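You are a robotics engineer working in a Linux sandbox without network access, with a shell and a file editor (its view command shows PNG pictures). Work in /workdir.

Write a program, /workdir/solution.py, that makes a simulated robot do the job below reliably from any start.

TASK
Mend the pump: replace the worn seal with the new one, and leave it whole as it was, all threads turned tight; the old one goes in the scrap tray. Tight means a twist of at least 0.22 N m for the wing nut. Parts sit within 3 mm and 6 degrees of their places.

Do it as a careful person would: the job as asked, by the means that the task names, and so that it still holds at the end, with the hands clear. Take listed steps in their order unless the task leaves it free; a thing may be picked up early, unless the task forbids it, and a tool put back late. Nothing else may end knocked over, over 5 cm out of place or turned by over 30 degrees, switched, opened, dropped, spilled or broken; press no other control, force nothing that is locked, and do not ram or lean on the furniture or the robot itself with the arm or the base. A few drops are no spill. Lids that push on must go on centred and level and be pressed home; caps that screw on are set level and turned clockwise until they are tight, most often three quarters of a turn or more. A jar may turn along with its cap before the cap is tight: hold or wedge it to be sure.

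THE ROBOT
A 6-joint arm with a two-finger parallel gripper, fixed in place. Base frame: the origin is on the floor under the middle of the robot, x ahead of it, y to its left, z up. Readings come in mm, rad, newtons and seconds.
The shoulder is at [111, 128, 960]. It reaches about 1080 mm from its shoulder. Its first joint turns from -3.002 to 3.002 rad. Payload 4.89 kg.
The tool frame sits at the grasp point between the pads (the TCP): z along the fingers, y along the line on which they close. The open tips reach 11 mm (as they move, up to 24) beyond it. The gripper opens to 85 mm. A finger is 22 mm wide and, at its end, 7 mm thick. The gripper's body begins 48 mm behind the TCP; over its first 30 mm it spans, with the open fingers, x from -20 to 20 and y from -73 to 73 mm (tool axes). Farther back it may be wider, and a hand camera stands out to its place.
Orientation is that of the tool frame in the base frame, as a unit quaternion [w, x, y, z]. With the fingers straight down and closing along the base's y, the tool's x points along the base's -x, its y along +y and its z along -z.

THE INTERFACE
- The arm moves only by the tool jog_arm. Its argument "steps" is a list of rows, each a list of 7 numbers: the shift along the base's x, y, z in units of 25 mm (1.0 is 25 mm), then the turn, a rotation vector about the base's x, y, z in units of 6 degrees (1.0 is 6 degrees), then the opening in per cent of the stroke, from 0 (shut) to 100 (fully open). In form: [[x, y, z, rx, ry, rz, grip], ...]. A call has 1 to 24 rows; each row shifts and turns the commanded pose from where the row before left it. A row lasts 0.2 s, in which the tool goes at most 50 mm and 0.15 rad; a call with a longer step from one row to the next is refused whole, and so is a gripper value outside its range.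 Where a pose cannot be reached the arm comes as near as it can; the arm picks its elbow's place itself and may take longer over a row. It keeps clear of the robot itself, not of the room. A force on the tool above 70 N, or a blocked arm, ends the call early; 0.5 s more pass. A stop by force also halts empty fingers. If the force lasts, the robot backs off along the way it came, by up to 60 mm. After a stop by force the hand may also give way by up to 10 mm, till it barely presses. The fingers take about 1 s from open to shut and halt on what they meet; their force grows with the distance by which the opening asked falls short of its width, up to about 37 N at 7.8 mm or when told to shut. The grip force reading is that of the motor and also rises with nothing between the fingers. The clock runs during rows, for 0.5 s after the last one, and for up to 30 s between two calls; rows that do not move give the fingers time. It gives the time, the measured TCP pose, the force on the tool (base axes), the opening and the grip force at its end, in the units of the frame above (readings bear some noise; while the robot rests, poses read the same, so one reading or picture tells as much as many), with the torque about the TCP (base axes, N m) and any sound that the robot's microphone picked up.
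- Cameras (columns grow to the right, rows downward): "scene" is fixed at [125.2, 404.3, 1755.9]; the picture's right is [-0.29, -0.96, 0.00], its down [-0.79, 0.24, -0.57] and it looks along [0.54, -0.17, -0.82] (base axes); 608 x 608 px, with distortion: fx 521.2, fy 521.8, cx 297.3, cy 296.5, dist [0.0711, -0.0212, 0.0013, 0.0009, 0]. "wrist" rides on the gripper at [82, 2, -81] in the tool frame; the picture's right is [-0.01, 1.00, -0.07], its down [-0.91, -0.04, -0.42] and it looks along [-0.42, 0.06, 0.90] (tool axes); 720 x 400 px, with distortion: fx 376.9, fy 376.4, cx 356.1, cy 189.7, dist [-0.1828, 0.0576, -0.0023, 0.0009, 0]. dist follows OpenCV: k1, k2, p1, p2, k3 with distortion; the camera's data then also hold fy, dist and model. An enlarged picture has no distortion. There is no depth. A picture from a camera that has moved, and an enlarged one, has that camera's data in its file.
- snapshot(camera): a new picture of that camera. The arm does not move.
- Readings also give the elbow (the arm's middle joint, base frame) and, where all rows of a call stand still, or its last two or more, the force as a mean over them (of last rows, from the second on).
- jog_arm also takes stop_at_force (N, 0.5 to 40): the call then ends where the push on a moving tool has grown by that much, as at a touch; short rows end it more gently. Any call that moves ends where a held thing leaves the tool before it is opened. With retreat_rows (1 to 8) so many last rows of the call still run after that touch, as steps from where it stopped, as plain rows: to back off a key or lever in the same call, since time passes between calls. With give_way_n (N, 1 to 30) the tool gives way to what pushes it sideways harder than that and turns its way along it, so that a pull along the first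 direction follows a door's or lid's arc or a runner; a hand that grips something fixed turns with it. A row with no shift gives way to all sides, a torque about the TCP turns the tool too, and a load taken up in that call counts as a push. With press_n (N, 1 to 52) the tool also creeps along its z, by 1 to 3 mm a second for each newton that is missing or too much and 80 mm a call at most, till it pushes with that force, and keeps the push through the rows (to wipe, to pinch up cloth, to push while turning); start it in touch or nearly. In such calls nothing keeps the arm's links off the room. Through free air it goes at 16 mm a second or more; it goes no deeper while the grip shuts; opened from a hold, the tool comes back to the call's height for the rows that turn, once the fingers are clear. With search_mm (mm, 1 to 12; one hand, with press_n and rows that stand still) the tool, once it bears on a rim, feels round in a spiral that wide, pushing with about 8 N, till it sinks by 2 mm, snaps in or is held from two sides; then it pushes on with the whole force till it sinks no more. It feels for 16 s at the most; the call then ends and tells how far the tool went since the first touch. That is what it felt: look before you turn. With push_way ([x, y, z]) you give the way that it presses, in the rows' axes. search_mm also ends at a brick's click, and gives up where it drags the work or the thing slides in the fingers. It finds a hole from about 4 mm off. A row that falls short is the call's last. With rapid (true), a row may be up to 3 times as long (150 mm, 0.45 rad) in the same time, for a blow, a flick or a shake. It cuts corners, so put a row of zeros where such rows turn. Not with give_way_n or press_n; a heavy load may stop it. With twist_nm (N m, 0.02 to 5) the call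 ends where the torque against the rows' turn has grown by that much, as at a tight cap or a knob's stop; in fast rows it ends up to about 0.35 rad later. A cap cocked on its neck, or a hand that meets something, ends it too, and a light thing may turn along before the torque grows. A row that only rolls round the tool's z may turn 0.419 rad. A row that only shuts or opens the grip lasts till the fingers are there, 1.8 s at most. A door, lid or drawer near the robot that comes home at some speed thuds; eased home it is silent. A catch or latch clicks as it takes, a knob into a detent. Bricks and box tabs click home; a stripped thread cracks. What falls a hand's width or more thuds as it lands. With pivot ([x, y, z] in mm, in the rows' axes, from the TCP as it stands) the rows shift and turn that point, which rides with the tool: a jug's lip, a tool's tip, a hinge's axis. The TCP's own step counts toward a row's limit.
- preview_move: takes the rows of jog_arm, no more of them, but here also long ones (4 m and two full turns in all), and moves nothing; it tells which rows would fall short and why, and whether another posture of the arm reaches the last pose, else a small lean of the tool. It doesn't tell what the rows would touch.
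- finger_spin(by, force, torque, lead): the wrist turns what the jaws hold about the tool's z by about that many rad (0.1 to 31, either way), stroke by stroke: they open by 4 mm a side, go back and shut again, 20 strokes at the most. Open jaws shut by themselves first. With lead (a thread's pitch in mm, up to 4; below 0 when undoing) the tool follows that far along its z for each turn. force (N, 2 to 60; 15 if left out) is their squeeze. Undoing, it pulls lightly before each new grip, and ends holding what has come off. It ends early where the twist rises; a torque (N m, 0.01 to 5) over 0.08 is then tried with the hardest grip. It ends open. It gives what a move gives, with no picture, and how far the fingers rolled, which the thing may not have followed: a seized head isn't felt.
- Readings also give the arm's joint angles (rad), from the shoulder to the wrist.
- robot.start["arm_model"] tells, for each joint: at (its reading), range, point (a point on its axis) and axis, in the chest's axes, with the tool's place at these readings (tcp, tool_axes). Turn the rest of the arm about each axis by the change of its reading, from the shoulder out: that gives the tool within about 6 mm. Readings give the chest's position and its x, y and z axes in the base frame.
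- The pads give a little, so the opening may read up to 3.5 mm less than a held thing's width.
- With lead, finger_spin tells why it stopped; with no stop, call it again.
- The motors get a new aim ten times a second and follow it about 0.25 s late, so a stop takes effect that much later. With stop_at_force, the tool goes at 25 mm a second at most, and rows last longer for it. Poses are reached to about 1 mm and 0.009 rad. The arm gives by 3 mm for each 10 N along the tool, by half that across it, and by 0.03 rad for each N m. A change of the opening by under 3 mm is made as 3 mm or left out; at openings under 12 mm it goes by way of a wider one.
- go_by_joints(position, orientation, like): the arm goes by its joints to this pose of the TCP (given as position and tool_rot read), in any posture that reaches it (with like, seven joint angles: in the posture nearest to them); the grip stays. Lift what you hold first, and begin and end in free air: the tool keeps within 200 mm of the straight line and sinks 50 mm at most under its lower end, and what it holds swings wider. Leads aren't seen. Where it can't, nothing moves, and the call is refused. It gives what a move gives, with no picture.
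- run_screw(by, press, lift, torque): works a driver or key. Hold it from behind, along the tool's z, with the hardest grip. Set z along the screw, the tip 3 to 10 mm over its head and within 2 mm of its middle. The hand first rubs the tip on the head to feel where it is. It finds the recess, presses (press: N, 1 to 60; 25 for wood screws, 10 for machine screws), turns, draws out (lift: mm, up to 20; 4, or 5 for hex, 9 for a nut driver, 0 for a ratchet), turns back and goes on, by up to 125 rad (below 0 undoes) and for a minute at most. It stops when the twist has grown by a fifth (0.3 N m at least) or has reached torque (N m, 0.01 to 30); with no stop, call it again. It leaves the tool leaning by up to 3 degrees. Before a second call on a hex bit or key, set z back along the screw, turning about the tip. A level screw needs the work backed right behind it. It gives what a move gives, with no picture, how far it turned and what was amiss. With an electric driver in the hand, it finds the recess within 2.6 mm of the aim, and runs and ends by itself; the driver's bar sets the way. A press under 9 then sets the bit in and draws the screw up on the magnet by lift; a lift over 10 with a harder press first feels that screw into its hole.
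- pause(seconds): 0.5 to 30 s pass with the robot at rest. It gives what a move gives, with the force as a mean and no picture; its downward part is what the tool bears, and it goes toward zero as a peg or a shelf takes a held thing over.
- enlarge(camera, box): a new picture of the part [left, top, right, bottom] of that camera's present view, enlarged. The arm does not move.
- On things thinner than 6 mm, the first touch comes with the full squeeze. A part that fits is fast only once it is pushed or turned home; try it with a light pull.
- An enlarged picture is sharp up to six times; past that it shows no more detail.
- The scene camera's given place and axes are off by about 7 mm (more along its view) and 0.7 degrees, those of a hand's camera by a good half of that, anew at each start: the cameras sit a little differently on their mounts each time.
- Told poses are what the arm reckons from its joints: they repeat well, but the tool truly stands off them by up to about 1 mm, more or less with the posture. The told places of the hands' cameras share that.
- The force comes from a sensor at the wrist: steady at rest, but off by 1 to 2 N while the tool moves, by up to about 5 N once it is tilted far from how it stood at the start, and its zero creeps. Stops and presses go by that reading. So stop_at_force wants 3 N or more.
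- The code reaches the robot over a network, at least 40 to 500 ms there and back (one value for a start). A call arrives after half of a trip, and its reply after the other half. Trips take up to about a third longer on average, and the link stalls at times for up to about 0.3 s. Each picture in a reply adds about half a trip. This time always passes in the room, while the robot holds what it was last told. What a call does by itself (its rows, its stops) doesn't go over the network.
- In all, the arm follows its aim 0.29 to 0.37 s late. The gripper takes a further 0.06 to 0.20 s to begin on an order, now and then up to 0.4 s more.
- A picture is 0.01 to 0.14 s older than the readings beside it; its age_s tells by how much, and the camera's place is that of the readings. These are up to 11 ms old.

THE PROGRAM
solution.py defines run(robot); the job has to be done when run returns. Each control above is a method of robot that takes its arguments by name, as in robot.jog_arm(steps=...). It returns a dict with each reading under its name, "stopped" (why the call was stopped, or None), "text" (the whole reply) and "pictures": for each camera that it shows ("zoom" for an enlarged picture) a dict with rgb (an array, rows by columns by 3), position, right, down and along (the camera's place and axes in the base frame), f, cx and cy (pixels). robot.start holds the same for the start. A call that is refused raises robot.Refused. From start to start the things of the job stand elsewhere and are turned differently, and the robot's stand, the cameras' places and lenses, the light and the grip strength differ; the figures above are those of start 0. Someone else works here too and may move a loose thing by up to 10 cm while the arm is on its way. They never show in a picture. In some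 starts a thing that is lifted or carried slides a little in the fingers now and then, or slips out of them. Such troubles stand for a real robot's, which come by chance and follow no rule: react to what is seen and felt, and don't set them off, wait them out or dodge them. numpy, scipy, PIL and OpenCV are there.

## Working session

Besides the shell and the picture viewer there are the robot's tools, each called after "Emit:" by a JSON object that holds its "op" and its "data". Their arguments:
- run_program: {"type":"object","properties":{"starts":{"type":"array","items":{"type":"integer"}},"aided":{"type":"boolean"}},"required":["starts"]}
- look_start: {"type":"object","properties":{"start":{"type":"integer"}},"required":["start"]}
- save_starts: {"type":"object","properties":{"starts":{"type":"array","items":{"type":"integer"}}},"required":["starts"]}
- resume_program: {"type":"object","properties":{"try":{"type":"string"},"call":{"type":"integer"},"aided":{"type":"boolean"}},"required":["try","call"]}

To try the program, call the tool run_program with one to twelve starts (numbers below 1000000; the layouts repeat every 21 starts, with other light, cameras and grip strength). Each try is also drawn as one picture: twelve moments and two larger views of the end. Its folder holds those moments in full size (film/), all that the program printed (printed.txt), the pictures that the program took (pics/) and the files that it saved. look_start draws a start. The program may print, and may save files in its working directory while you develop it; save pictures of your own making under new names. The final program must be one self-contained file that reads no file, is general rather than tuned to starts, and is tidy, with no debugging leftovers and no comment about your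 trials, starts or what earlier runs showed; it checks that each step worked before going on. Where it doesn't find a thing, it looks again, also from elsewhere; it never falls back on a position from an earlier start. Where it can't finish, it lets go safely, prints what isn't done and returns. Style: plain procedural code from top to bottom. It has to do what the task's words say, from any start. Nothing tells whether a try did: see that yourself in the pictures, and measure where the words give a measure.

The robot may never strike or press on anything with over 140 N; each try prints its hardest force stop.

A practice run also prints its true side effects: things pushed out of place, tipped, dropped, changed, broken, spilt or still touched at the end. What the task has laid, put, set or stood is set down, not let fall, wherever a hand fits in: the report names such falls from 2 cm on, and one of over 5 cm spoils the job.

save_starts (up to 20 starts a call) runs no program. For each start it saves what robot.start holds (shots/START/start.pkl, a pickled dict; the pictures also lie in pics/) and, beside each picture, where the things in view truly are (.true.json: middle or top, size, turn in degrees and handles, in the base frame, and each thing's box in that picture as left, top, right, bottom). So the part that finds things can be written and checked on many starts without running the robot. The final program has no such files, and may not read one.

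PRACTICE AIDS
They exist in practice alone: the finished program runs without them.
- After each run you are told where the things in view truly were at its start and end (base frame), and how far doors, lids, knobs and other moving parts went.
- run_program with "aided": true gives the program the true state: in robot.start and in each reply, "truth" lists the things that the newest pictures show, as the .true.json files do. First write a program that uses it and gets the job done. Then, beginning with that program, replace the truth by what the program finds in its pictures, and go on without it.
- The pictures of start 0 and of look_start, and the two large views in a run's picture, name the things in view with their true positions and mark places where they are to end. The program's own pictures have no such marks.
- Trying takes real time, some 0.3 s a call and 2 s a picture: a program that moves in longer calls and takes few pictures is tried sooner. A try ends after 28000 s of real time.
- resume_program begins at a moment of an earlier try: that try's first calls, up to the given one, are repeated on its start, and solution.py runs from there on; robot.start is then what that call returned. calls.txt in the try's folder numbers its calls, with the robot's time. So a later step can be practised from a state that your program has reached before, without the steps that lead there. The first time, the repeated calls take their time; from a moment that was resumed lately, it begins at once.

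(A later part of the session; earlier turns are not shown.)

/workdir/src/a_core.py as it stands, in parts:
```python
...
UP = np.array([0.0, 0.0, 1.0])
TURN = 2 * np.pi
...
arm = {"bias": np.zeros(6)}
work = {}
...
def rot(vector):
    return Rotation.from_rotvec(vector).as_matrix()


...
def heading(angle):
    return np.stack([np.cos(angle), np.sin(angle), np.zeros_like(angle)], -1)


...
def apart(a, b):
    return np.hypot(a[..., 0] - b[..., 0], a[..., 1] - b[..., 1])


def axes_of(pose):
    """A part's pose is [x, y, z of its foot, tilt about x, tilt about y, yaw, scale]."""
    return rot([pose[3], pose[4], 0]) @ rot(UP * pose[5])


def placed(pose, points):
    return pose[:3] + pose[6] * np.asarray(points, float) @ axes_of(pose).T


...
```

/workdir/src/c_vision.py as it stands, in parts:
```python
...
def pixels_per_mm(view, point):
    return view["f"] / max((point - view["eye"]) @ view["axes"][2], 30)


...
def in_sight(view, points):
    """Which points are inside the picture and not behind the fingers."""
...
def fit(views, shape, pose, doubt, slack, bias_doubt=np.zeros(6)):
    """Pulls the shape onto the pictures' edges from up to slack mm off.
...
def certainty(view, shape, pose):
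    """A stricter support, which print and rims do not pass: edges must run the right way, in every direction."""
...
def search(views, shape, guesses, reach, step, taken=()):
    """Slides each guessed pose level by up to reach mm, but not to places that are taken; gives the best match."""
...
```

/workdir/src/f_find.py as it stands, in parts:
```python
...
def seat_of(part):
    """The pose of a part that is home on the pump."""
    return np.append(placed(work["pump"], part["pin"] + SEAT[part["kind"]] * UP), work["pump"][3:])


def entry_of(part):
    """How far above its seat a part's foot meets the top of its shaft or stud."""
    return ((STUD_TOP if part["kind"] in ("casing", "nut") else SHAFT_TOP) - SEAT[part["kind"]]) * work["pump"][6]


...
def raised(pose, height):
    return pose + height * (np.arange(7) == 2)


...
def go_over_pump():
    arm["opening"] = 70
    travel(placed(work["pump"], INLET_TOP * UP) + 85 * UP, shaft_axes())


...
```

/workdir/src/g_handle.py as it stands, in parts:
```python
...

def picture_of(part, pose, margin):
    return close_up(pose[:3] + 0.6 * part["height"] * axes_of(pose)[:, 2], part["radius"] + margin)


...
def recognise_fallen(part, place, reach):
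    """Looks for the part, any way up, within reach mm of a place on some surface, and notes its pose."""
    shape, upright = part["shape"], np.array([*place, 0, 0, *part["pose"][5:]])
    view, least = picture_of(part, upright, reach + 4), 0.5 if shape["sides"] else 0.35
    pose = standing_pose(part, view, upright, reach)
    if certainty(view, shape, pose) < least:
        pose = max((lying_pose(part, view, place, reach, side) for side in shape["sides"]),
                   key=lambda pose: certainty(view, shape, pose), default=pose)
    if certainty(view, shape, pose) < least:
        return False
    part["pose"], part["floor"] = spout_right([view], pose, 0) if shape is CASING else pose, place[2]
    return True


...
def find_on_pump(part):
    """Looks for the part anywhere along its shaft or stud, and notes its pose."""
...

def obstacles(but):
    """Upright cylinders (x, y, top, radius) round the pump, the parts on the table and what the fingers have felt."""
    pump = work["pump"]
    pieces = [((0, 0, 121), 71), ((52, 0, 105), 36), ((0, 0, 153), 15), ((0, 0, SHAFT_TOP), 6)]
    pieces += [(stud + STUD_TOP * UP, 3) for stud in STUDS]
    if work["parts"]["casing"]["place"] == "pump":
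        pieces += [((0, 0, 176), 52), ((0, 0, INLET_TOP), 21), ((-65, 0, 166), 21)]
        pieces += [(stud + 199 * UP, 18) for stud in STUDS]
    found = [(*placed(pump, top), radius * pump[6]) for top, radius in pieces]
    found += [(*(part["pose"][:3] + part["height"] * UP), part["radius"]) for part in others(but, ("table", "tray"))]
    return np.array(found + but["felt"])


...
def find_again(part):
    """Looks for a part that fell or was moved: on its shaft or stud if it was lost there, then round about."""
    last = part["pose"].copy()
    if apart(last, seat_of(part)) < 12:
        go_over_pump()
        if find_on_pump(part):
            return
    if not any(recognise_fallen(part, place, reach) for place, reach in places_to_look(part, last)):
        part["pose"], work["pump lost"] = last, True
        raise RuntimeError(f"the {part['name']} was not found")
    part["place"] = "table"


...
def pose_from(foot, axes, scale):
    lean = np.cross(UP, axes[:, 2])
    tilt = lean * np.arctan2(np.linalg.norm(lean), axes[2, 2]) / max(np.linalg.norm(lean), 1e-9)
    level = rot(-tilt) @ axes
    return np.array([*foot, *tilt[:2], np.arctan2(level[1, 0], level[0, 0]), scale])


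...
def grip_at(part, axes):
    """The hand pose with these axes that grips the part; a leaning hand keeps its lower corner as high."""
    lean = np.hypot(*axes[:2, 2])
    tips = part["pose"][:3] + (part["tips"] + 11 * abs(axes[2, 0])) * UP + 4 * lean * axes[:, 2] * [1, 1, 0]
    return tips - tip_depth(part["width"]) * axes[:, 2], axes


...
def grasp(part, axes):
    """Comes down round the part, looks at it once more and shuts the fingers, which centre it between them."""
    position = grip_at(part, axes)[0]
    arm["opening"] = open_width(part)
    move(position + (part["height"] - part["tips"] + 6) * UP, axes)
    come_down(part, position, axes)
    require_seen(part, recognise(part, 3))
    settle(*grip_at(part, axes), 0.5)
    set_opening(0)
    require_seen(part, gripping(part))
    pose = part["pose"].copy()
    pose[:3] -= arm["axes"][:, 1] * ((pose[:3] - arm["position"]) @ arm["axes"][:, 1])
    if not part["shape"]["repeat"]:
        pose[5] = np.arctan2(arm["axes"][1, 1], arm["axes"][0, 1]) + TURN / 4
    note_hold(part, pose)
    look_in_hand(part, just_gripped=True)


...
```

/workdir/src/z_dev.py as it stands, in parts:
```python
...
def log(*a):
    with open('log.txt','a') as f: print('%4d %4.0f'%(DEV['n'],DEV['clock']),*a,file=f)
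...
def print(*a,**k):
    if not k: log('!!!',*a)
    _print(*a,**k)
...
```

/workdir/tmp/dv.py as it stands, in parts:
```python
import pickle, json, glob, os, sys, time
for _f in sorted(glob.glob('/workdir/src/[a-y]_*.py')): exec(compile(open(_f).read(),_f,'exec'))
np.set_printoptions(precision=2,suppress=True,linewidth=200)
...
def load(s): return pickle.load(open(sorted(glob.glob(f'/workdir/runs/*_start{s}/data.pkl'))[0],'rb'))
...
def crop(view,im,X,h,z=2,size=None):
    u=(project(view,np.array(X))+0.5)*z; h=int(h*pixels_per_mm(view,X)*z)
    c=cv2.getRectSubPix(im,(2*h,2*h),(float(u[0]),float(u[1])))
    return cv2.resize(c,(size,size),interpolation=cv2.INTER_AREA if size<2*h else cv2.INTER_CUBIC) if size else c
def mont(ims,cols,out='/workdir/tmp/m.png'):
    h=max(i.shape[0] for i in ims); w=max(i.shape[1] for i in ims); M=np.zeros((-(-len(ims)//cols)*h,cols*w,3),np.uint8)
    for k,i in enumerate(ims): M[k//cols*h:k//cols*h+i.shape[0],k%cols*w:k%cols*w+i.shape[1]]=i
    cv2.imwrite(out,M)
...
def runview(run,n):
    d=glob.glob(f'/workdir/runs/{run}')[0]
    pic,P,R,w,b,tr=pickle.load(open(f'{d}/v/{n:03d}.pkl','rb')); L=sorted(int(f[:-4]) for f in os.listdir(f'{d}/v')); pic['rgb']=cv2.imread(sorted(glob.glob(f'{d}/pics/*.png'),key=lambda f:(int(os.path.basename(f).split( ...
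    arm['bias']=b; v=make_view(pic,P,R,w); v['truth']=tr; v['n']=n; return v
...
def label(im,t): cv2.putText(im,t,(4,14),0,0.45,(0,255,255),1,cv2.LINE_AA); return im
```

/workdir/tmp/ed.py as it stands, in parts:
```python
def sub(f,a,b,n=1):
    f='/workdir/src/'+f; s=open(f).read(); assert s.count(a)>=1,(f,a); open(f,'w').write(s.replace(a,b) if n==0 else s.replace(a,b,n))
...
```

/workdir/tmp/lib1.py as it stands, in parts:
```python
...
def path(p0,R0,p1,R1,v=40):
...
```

Emit:
{"op": "run_program", "data": {"starts": [2,4,9,10,12,17,18], "aided": true}}

```text
start 2: the program ran to its end; ended at 1278 s after 1009 calls; force stops 0; side effects: none; picture: runs/029_start2/film.png
truly, at the start (base frame, mm): pool pump motor middle [865.0, 303.0, 830.0], turned -34.0 degrees; new seal middle [888.0, 85.0, 752.0], turned 147.0 degrees; pump casing middle [860.0, 296.0, 895.0], turned -34.0 degrees; wing nut middle [894.0, 347.0, 917.0], turned 120.0 degrees; wing nut middle [807.0, 304.0, 918.0], turned -131.0 degrees; wing nut middle [888.0, 250.0, 918.0], turned -58.0 degrees; tray top [652.0, 215.0, 747.0], turned -155.0 degrees
truly, at the end (base frame, mm): pool pump motor middle [865.0, 304.0, 830.0], turned -34.0 degrees; new seal middle [888.0, 85.0, 752.0], turned 147.0 degrees; seal spring middle [863.0, 301.0, 879.0], turned -34.0 degrees; brass impeller middle [792.0, 482.0, 753.0], turned 50.0 degrees; pump casing middle [671.0, 481.0, 782.0], turned -60.0 degrees; wing nut middle [737.0, 360.0, 753.0], turned 165.0 degrees; wing nut middle [810.0, 148.0, 753.0], turned 0.0 degrees; worn seal middle [863.0, 301.0, 866.0], turned -34.0 degrees; tray top [652.0, 215.0, 747.0], turned -155.0 degrees; bearing box middle [245.0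, 697.0, 751.0], turned -53.0 degrees
While trying to r impeller 25: the impeller was not found.
Not done: r impeller 25; c; d; r spring up; d; r spring 25; c; d; r worn seal up; d; r worn seal 25; d; r worn seal 45;

start 4: the program ran to its end; ended at 1272 s after 946 calls; force stops 0; side effects: none; picture: runs/029_start4/film.png
truly, at the start (base frame, mm): pool pump motor middle [805.0, 427.0, 824.0], turned -72.0 degrees; new seal middle [1007.0, 195.0, 750.0], turned -42.0 degrees; pump casing middle [797.0, 424.0, 886.0], turned -72.0 degrees; wing nut middle [852.0, 442.0, 907.0], turned -72.0 degrees; wing nut middle [762.0, 462.0, 908.0], turned -35.0 degrees; wing nut middle [790.0, 373.0, 908.0], turned -41.0 degrees; tray top [658.0, 577.0, 746.0], turned -44.0 degrees
truly, at the end (base frame, mm): pool pump motor middle [805.0, 427.0, 824.0], turned -72.0 degrees; new seal middle [732.0, 304.0, 748.0], turned -30.0 degrees; seal spring middle [802.0, 426.0, 871.0], turned -72.0 degrees; brass impeller middle [803.0, 427.0, 897.0], turned -70.0 degrees; pump casing middle [846.0, 160.0, 779.0], turned -90.0 degrees; wing nut middle [661.0, 423.0, 751.0], turned 0.0 degrees; wing nut middle [827.0, 289.0, 751.0], turned 45.0 degrees; wing nut middle [671.0, 349.0, 751.0], turned 60.0 degrees; worn seal middle [801.0, 426.0, 858.0], turned -72.0 degrees; tray top [658.0, 577.0, 746.0], turned -44.0 degrees; bearing box middle [316.0, 655.0, 750.0], turned -88.0 degrees
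While trying to r impeller up: the impeller is not where it was.
While trying to r impeller up: the impeller was not found.
Not done: r impeller up; d; r impeller 25; c; d; r spring up; d; r spring 25; c; d; r worn seal up; d; r worn seal 25; d

start 9: the program ran to its end; ended at 1246 s after 1011 calls; force stops 0; side effects: none; picture: runs/029_start9/film.png
truly, at the start (base frame, mm): pool pump motor middle [714.0, 405.0, 836.0], turned -89.0 degrees; new seal middle [1000.0, 265.0, 758.0], turned -49.0 degrees; pump casing middle [706.0, 404.0, 901.0], turned -89.0 degrees; wing nut middle [767.0, 406.0, 925.0], turned 84.0 degrees; wing nut middle [682.0, 453.0, 924.0], turned -14.0 degrees; wing nut middle [684.0, 355.0, 925.0], turned 130.0 degrees; tray top [587.0, 604.0, 753.0], turned -30.0 degrees
truly, at the end (base frame, mm): pool pump motor middle [714.0, 404.0, 836.0], turned -89.0 degrees; new seal middle [572.0, 424.0, 756.0], turned -25.0 degrees; brass impeller middle [709.0, 403.0, 913.0], turned -87.0 degrees; pump casing middle [906.0, 145.0, 788.0], turned -90.0 degrees; wing nut middle [735.0, 265.0, 759.0], turned -136.0 degrees; wing nut middle [809.0, 236.0, 759.0], turned -15.0 degrees; wing nut middle [517.0, 477.0, 759.0], turned -180.0 degrees; worn seal middle [711.0, 404.0, 872.0], turned -89.0 degrees; tray top [587.0, 604.0, 753.0], turned -30.0 degrees; bearing box middle [276.0, 676.0, 757.0], turned -50.0 degrees
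While trying to r impeller here: the impeller was not found.
Not done: r impeller here; d; r impeller up; d; r impeller 25; c; d; r spring up; d; r spring 25; c; d; r worn seal up;

start 10: the program ran to its end; ended at 1379 s after 1008 calls; force stops 0; side effects: none; picture: runs/029_start10/film.png
truly, at the start (base frame, mm): pool pump motor middle [667.0, 576.0, 832.0], turned -23.0 degrees; new seal middle [761.0, 490.0, 755.0], turned -151.0 degrees; pump casing middle [663.0, 568.0, 897.0], turned -23.0 degrees; wing nut middle [687.0, 625.0, 920.0], turned -130.0 degrees; wing nut middle [610.0, 566.0, 919.0], turned -23.0 degrees; wing nut middle [699.0, 529.0, 919.0], turned -152.0 degrees; tray top [428.0, 731.0, 750.0], turned -48.0 degrees
truly, at the end (base frame, mm): pool pump motor middle [667.0, 576.0, 832.0], turned -22.0 degrees; new seal middle [761.0, 490.0, 755.0], turned -151.0 degrees; seal spring middle [665.0, 573.0, 881.0], turned -22.0 degrees; brass impeller middle [642.0, 569.0, 921.0], turned -22.0 degrees; pump casing middle [767.0, 319.0, 785.0], turned -75.0 degrees; wing nut middle [549.0, 497.0, 756.0], turned 15.0 degrees; wing nut middle [542.0, 636.0, 756.0], turned -16.0 degrees; wing nut middle [664.0, 433.0, 756.0], turned -135.0 degrees; worn seal middle [665.0, 573.0, 868.0], turned -22.0 degrees; tray top [428.0, 731.0, 750.0], turned -48.0 degrees
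While trying to r impeller 25: the impeller was not found.
Not done: r impeller 25; c; d; r spring up; d; r spring 25; c; d; r worn seal up; d; r worn seal 25; d; r worn seal 45;

start 12: the program ran to its end; ended at 1652 s after 1018 calls; force stops 0; side effects: none; picture: runs/029_start12/film.png
truly, at the start (base frame, mm): pool pump motor middle [713.0, 358.0, 818.0], turned -114.0 degrees; new seal middle [857.0, 248.0, 744.0], turned 156.0 degrees; pump casing middle [705.0, 361.0, 880.0], turned -114.0 degrees; wing nut middle [759.0, 338.0, 902.0], turned 22.0 degrees; wing nut middle [704.0, 412.0, 902.0], turned -84.0 degrees; wing nut middle [667.0, 327.0, 901.0], turned -114.0 degrees; tray top [500.0, 639.0, 739.0], turned -41.0 degrees
truly, at the end (base frame, mm): pool pump motor middle [713.0, 358.0, 818.0], turned -114.0 degrees; new seal middle [857.0, 248.0, 744.0], turned 156.0 degrees; brass impeller middle [681.0, 381.0, 873.0], turned -125.0 degrees; pump casing middle [913.0, 104.0, 773.0], turned -89.0 degrees; wing nut middle [608.0, 457.0, 745.0], turned 135.0 degrees; wing nut middle [784.0, 220.0, 745.0], turned -29.0 degrees; wing nut middle [615.0, 537.0, 745.0], turned 15.0 degrees; tray top [500.0, 639.0, 739.0], turned -41.0 degrees
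While trying to r impeller up: the impeller is not where it was.
While trying to r impeller 25: the impeller was not found.
Not done: r impeller 25; c; d; r spring up; d; r spring 25; c; d; r worn seal up; d; r worn seal 25; d; r worn seal 45;

start 17: the program ran to its end; ended at 1612 s after 1045 calls; force stops 0; side effects: none; picture: runs/029_start17/film.png
truly, at the start (base frame, mm): pool pump motor middle [866.0, 198.0, 839.0], turned -5.0 degrees; new seal middle [1102.0, 175.0, 756.0], turned -172.0 degrees; pump casing middle [865.0, 189.0, 908.0], turned -5.0 degrees; wing nut middle [871.0, 254.0, 932.0], turned -5.0 degrees; wing nut middle [811.0, 169.0, 933.0], turned 79.0 degrees; wing nut middle [915.0, 160.0, 933.0], turned -79.0 degrees; tray top [784.0, 354.0, 751.0], turned 77.0 degrees
truly, at the end (base frame, mm): pool pump motor middle [866.0, 198.0, 839.0], turned -5.0 degrees; new seal middle [727.0, 225.0, 754.0], turned -152.0 degrees; seal spring middle [865.0, 194.0, 891.0], turned -5.0 degrees; brass impeller middle [834.0, 209.0, 901.0], turned 0.0 degrees; pump casing middle [632.0, 499.0, 788.0], turned -60.0 degrees; wing nut middle [641.0, 356.0, 757.0], turned 1.0 degrees; wing nut middle [898.0, 29.0, 757.0], turned 135.0 degrees; wing nut middle [665.0, 272.0, 757.0], turned -31.0 degrees; worn seal middle [865.0, 194.0, 877.0], turned -5.0 degrees; tray top [784.0, 354.0, 751.0], turned 77.0 degrees; bearing box middle [412.0, 655.0, 768.0], turned 22.0 degrees; white mailer right inner wall middle [272.0, 726.0, 748.0], turned to 0.0 degrees (shut 90.0, open 0.0)
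truly, parts that move: white mailer right inner wall turns from 90 (shut) to 0 (open) degrees: 0 at the start, 0 to 0 on the way, 0 at the end
While trying to r impeller here: the impeller slipped out of the fingers.
While trying to r impeller 25: the impeller was not found.
Not done: r impeller 25; c; d; r spring up; d; r spring 25; c; d; r worn seal up; d; r worn seal 25; d; r worn seal 45;

start 18: the program ran to its end; ended at 1808 s after 1027 calls; force stops 0; side effects: none; picture: runs/029_start18/film.png
truly, at the start (base frame, mm): pool pump motor middle [826.0, -194.0, 822.0], turned -86.0 degrees; new seal middle [871.0, -408.0, 746.0], turned -63.0 degrees; brass impeller middle [822.0, -195.0, 887.0], turned -86.0 degrees; pump casing middle [817.0, -195.0, 886.0], turned -86.0 degrees; wing nut middle [878.0, -191.0, 909.0], turned 137.0 degrees; wing nut middle [792.0, -148.0, 908.0], turned 2.0 degrees; wing nut middle [798.0, -244.0, 908.0], turned -86.0 degrees; tray top [905.0, 142.0, 741.0], turned -99.0 degrees
truly, at the end (base frame, mm): pool pump motor middle [826.0, -194.0, 822.0], turned -86.0 degrees; new seal middle [871.0, -409.0, 746.0], turned -63.0 degrees; seal spring middle [822.0, -195.0, 871.0], turned -86.0 degrees; brass impeller middle [905.0, -362.0, 748.0], turned 171.0 degrees; pump casing middle [724.0, 56.0, 775.0], turned -90.0 degrees; wing nut middle [772.0, -64.0, 747.0], turned 120.0 degrees; wing nut middle [847.0, -41.0, 747.0], turned 120.0 degrees; wing nut middle [915.0, -5.0, 747.0], turned -30.0 degrees; worn seal middle [822.0, -195.0, 857.0], turned -86.0 degrees; tray top [915.0, 144.0, 741.0], turned -94.0 degrees
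While trying to r impeller 25: the impeller was not found.
Not done: r impeller 25; c; d; r spring up; d; r spring 25; c; d; r worn seal up; d; r worn seal 25; d; r worn seal 45;
```

```bash
cd /workdir && cat > tmp/t1.py <<'EOF'
exec(open('/workdir/tmp/dv.py').read())
import re
ims=[]
for s in (4,9,10,12,17,2,18):
    run=f'029_start{s}'; L=open(f'runs/{run}/log.txt').read().split('\n'); n0=int([l for l in L if 'dropped imp' in l][-1].split()[0])
    best=None
    for f in sorted(os.listdir(f'runs/{run}/v'),key=lambda f:int(f[:-4])):
        n=int(f[:-4])
        if n<=n0 or n>n0+25: continue
        v=runview(run,n); t=[t for t in v['truth'] if 'impeller' in t['name'] and 'centre' in t]
        if not t: continue
        c=np.array(t[0]['centre']); q=in_sight(v,c+45*heading(np.arange(8.))).mean()*pixels_per_mm(v,c)**.2
        if best is None or q>best[0]: best=q,n,t[0],c
    v=runview(run,best[1]); print(s,n0,best[1],best[2]['centre'],best[2].get('tilt'),best[2]['foot_top_z'])
    ims.append(label(crop(v,v['rgb'][...,::-1].copy(),best[3],55,z=1,size=215),str(s)))
mont(ims,7)
EOF
python3 tmp/t1.py; grep -h 'ONPUMP impeller\|SEE find_on_pump<find_on_pump<[a-z_]* IMP' runs/029_start{4,9}/log.txt | sed -E 's/ +/ /g; s/find_on_pump<find_on_pump<//' | cut -c1-130 | head -12
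```

```text
4 289 291 [803.0, 427.0, 897.0] 19 [872.0, 922.0]
9 267 269 [709.0, 403.0, 913.0] 18 [888.0, 939.0]
10 317 329 [642.0, 569.0, 921.0] 14 [902.0, 940.0]
12 294 305 [681.0, 381.0, 873.0] 41 [837.0, 909.0]
17 321 336 [834.0, 209.0, 901.0] 44 [860.0, 943.0]
2 285 294 [792.0, 482.0, 753.0] 177 [742.0, 765.0]
18 294 318 [905.0, -362.0, 748.0] 175 [734.0, 761.0]
 259 463 SEE lift_off IMPELLER [259] [801.81 425.81 877.88] [ 0. 0. 17.75] k 0.888 sup 0.98
 259 463 ONPUMP impeller True [0. 0. 0.] ([801.0, 426.0, 887.0], -72.0, 0, 877.0)
 273 480 SEE find_again IMPELLER [273] [801.79 425.83 884.39] [ 0. 0. 18.52] k 0.888 sup 0.97
 273 480 ONPUMP impeller True [-0.05 0.06 5.99] ([802.0, 426.0, 893.0], -72.0, 0, 884.0)
 276 481 SEE lift_off IMPELLER [276] [801.68 425.59 885.23] [ 0. 0. 17.5] k 0.888 sup 0.99
 276 481 ONPUMP impeller True [-0.06 0.12 6.83] ([802.0, 426.0, 893.0], -72.0, 0, 884.0)
 291 499 SEE find_again IMPELLER [291] [801.73 425.47 875.92] [ 0. 0. 22.75] k 0.888 sup 0.48
 291 499 ONPUMP impeller True [0. 0. 0.] ([803.0, 427.0, 897.0], -70.0, 19, 872.0)
 294 500 SEE lift_off IMPELLER [294] [801.88 425.93 893.16] [ 0. 0. 24.64] k 0.888 sup 0.40
 294 500 ONPUMP impeller False [0. 0. 0.] ([803.0, 427.0, 897.0], -70.0, 19, 872.0)
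 296 502 SEE find_again IMPELLER [296] [801.89 425.92 893.26] [ 0. 0. 25.4] k 0.888 sup 0.39
 296 502 ONPUMP impeller False [0. 0. 0.] ([803.0, 427.0, 897.0], -70.0, 19, 872.0)
```

View /workdir/tmp/m.png

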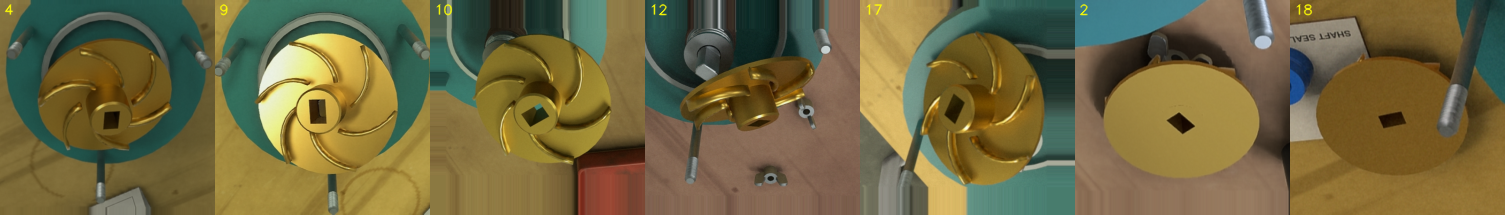

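```bash
cd /workdir && cat > tmp/e1.py <<'EOF'
exec(open('/workdir/tmp/ed.py').read())
sub('g_handle.py','''def obstacles(but):''','''def find_perched(part):
    """Looks for the part caught askew on the tips of the shaft and the studs, and notes its pose."""
    shape, top = part["shape"], raised(seat_of(part), entry_of(part))
    view = picture_of(part, top, 25)
    tilts = [np.zeros(3)] + [tilt * heading(way) for tilt in (0.16, 0.32) for way in np.arange(0, TURN, 0.13 / tilt)]
    guesses = [top + [0, 0, height, *tilt, 0] for height in range(-2, 15, 4) for tilt in tilts]
    pose = fit([view], shape, search([view], shape, guesses, 28, 1), [2, 2, 2, 0.1, 0.1, 0.2, 0], 2)
    if certainty(view, shape, pose) < 0.55 or pose[2] < top[2] - 5:
        return False
    part["pose"], part["floor"], part["place"] = pose, pose[2], "loose"
    return True


def obstacles(but):''')
sub('g_handle.py','''    if apart(last, seat_of(part)) < 12:
        go_over_pump()
        if find_on_pump(part):
            return''','''    if apart(last, work["pump"]) < 120:
        go_over_pump()
        if find_perched(part) or find_on_pump(part):
            return''')
sub('g_handle.py','''on its shaft or stud if it was lost there''','''on its shaft or stud if it was lost near them''')
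sub('g_handle.py','''    tips = part["pose"][:3] + (part["tips"] + 11 * abs(axes[2, 0])) * UP + 4 * lean * axes[:, 2] * [1, 1, 0]
''','''    pads = part["pose"][:3] + (part["tips"] + 5) * axes_of(part["pose"])[:, 2]
    corner = 11 * abs(axes[:, 0] @ axes_of(part["pose"])[:, 2])
    tips = pads + (corner - 5) * UP + 4 * lean * axes[:, 2] * [1, 1, 0]
''')
sub('g_handle.py','''    pose = part["pose"].copy()
    pose[:3] -= arm["axes"][:, 1] * ((pose[:3] - arm["position"]) @ arm["axes"][:, 1])
''','''    foot, axes, across = part["pose"][:3], axes_of(part["pose"]), arm["axes"][:, 1]
    squared = rot(np.cross(across, axes[:, 2]) * (axes[:, 2] @ across)) @ axes
    pose = pose_from(foot - across * ((foot - arm["position"]) @ across), squared, part["pose"][6])
''')
sub('g_handle.py','shuts the fingers, which centre it between them','shuts the fingers, which centre and square it')
import re
for f in ('f_find.py','g_handle.py','h_job.py'):
    s=open('/workdir/src/'+f).read()
    s=re.sub(r'(?<!work\[)"table"','"loose"',s); open('/workdir/src/'+f,'w').write(s)
EOF
python3 tmp/e1.py; grep -n '"loose"' src/*.py | cut -c1-150; cat > tmp/t1.py <<'EOF'
exec(open('/workdir/tmp/dv.py').read())
import re
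from multiprocessing import Pool
def one(d):
    run=os.path.basename(d); out=[]; W=pickle.load(open(sorted(glob.glob(d+'/ck*.pkl'))[0],'rb'))[3]; work.update(W)
    for l in open(d+'/log.txt'):
        m=re.search(r'SEE find_on_pump<find_on_pump<find_again (\w+) \[(\d+)\].*sup (\S+)',l)
        if not m or len(out)>5: continue
        v=runview(run,int(m[2])); globals()['picture_of']=lambda *a:v
        part=[p for p in work['parts'].values() if p['kind']==m[1].lower()][0]; part['shape']=globals()[m[1]]; C=[]
        globals()['certainty']=lambda *a:(C.append((_c(*a),a[2])),C[-1][0])[1]; t0=time.time()
        r=find_perched(part); t=[(t['centre'],t.get('tilt')) for t in v['truth'] if part['kind'] in t['name'] and 'centre' in t]
        out.append('%s %s %s sup %s -> %s cert %.2f %s tilt %.0f %s %.0fs'%(run[9:],m[2],m[1][:3],m[3],r,C[-1][0],np.round(placed(C[-1][1],10*UP)),np.degrees(np.hypot(*C[-1][1][3:5])),t[:1],time.time()-t0))
    return out
_c=certainty
print('\n'.join(sum(Pool(8).map(one,sorted(glob.glob('/workdir/runs/029_*'))),[])).replace('.0,',','))
EOF
OMP_NUM_THREADS=1 python3 tmp/t1.py | grep -v 'CAS.*False' | cut -c1-110
```

```text
src/f_find.py:149:            seal["pose"][:3], seal["place"] = blue[0] + (work["table"] + 2) * UP, "loose"
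src/g_handle.py:14:def others(part, places=("pump", "loose", "tray")):
src/g_handle.py:89:    part["pose"], part["floor"], part["place"] = pose, pose[2], "loose"
src/g_handle.py:102:    found += [(*(part["pose"][:3] + part["height"] * UP), part["radius"]) for part in others(but, ("loose", "tray"))]
src/g_handle.py:145:    part["place"] = "loose"
src/g_handle.py:353:    release(part, "loose")
src/h_job.py:251:    grip = part["place"] == "loose" and grip_on_table(part)
10 284 IMP sup 0.98 -> False cert 0.32 [663. 564. 923.] tilt 9 [([665, 573, 904.0], 0)] 7s
10 300 IMP sup 0.70 -> False cert 0.31 [661. 567. 914.] tilt 9 [([665, 573, 900.0], 4)] 7s
12 255 IMP sup 0.52 -> True cert 0.64 [710. 358. 894.] tilt 19 [([712, 358, 892.0], 19)] 6s
12 271 IMP sup 0.53 -> True cert 0.67 [710. 357. 894.] tilt 22 [([711, 357, 892.0], 23)] 7s
12 276 IMP sup 0.47 -> True cert 0.62 [710. 357. 895.] tilt 21 [([711, 357, 892.0], 23)] 4s
17 272 IMP sup 0.92 -> False cert 0.39 [866. 185. 925.] tilt 9 [([866, 194, 917.0], 0)] 7s
17 288 IMP sup 0.82 -> False cert 0.78 [866. 193. 920.] tilt 1 [([866, 194, 921.0], 1)] 7s
17 306 IMP sup 0.96 -> False cert 0.27 [866. 187. 925.] tilt 9 [([865, 194, 909.0], 0)] 5s
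18 260 IMP sup 0.94 -> False cert 0.54 [ 819. -195.  899.] tilt 2 [([822, -195, 894.0], 0)] 7s
18 276 IMP sup 1.00 -> False cert 0.32 [ 818. -193.  901.] tilt 8 [([823, -194, 889.0], 0)] 7s
2 251 IMP sup 0.97 -> False cert 0.37 [863. 300. 908.] tilt 7 [([864, 301, 902.0], 0)] 7s
2 269 IMP sup 0.91 -> False cert 0.25 [860. 294. 913.] tilt 8 [([863, 301, 897.0], 1)] 7s
4 273 IMP sup 0.97 -> False cert 0.61 [799. 425. 899.] tilt 1 [([802, 426, 893.0], 0)] 7s
4 291 IMP sup 0.48 -> False cert 0.89 [803. 427. 899.] tilt 19 [([803, 427, 897.0], 19)] 7s
4 296 IMP sup 0.39 -> False cert 0.88 [803. 427. 899.] tilt 19 [([803, 427, 897.0], 19)] 4s
4 369 IMP sup 0.43 -> True cert 0.76 [803. 427. 900.] tilt 19 [([803, 427, 897.0], 19)] 2s
9 269 IMP sup 0.40 -> False cert 0.91 [710. 403. 912.] tilt 18 [([709, 403, 913.0], 18)] 7s
9 344 IMP sup 0.39 -> False cert 0.89 [710. 403. 912.] tilt 18 [([709, 403, 913.0], 18)] 6s
9 419 IMP sup 0.41 -> False cert 0.92 [710. 403. 912.] tilt 18 [([709, 403, 913.0], 18)] 4s
9 494 IMP sup 0.38 -> False cert 0.91 [710. 403. 912.] tilt 18 [([709, 403, 913.0], 18)] 2s
```

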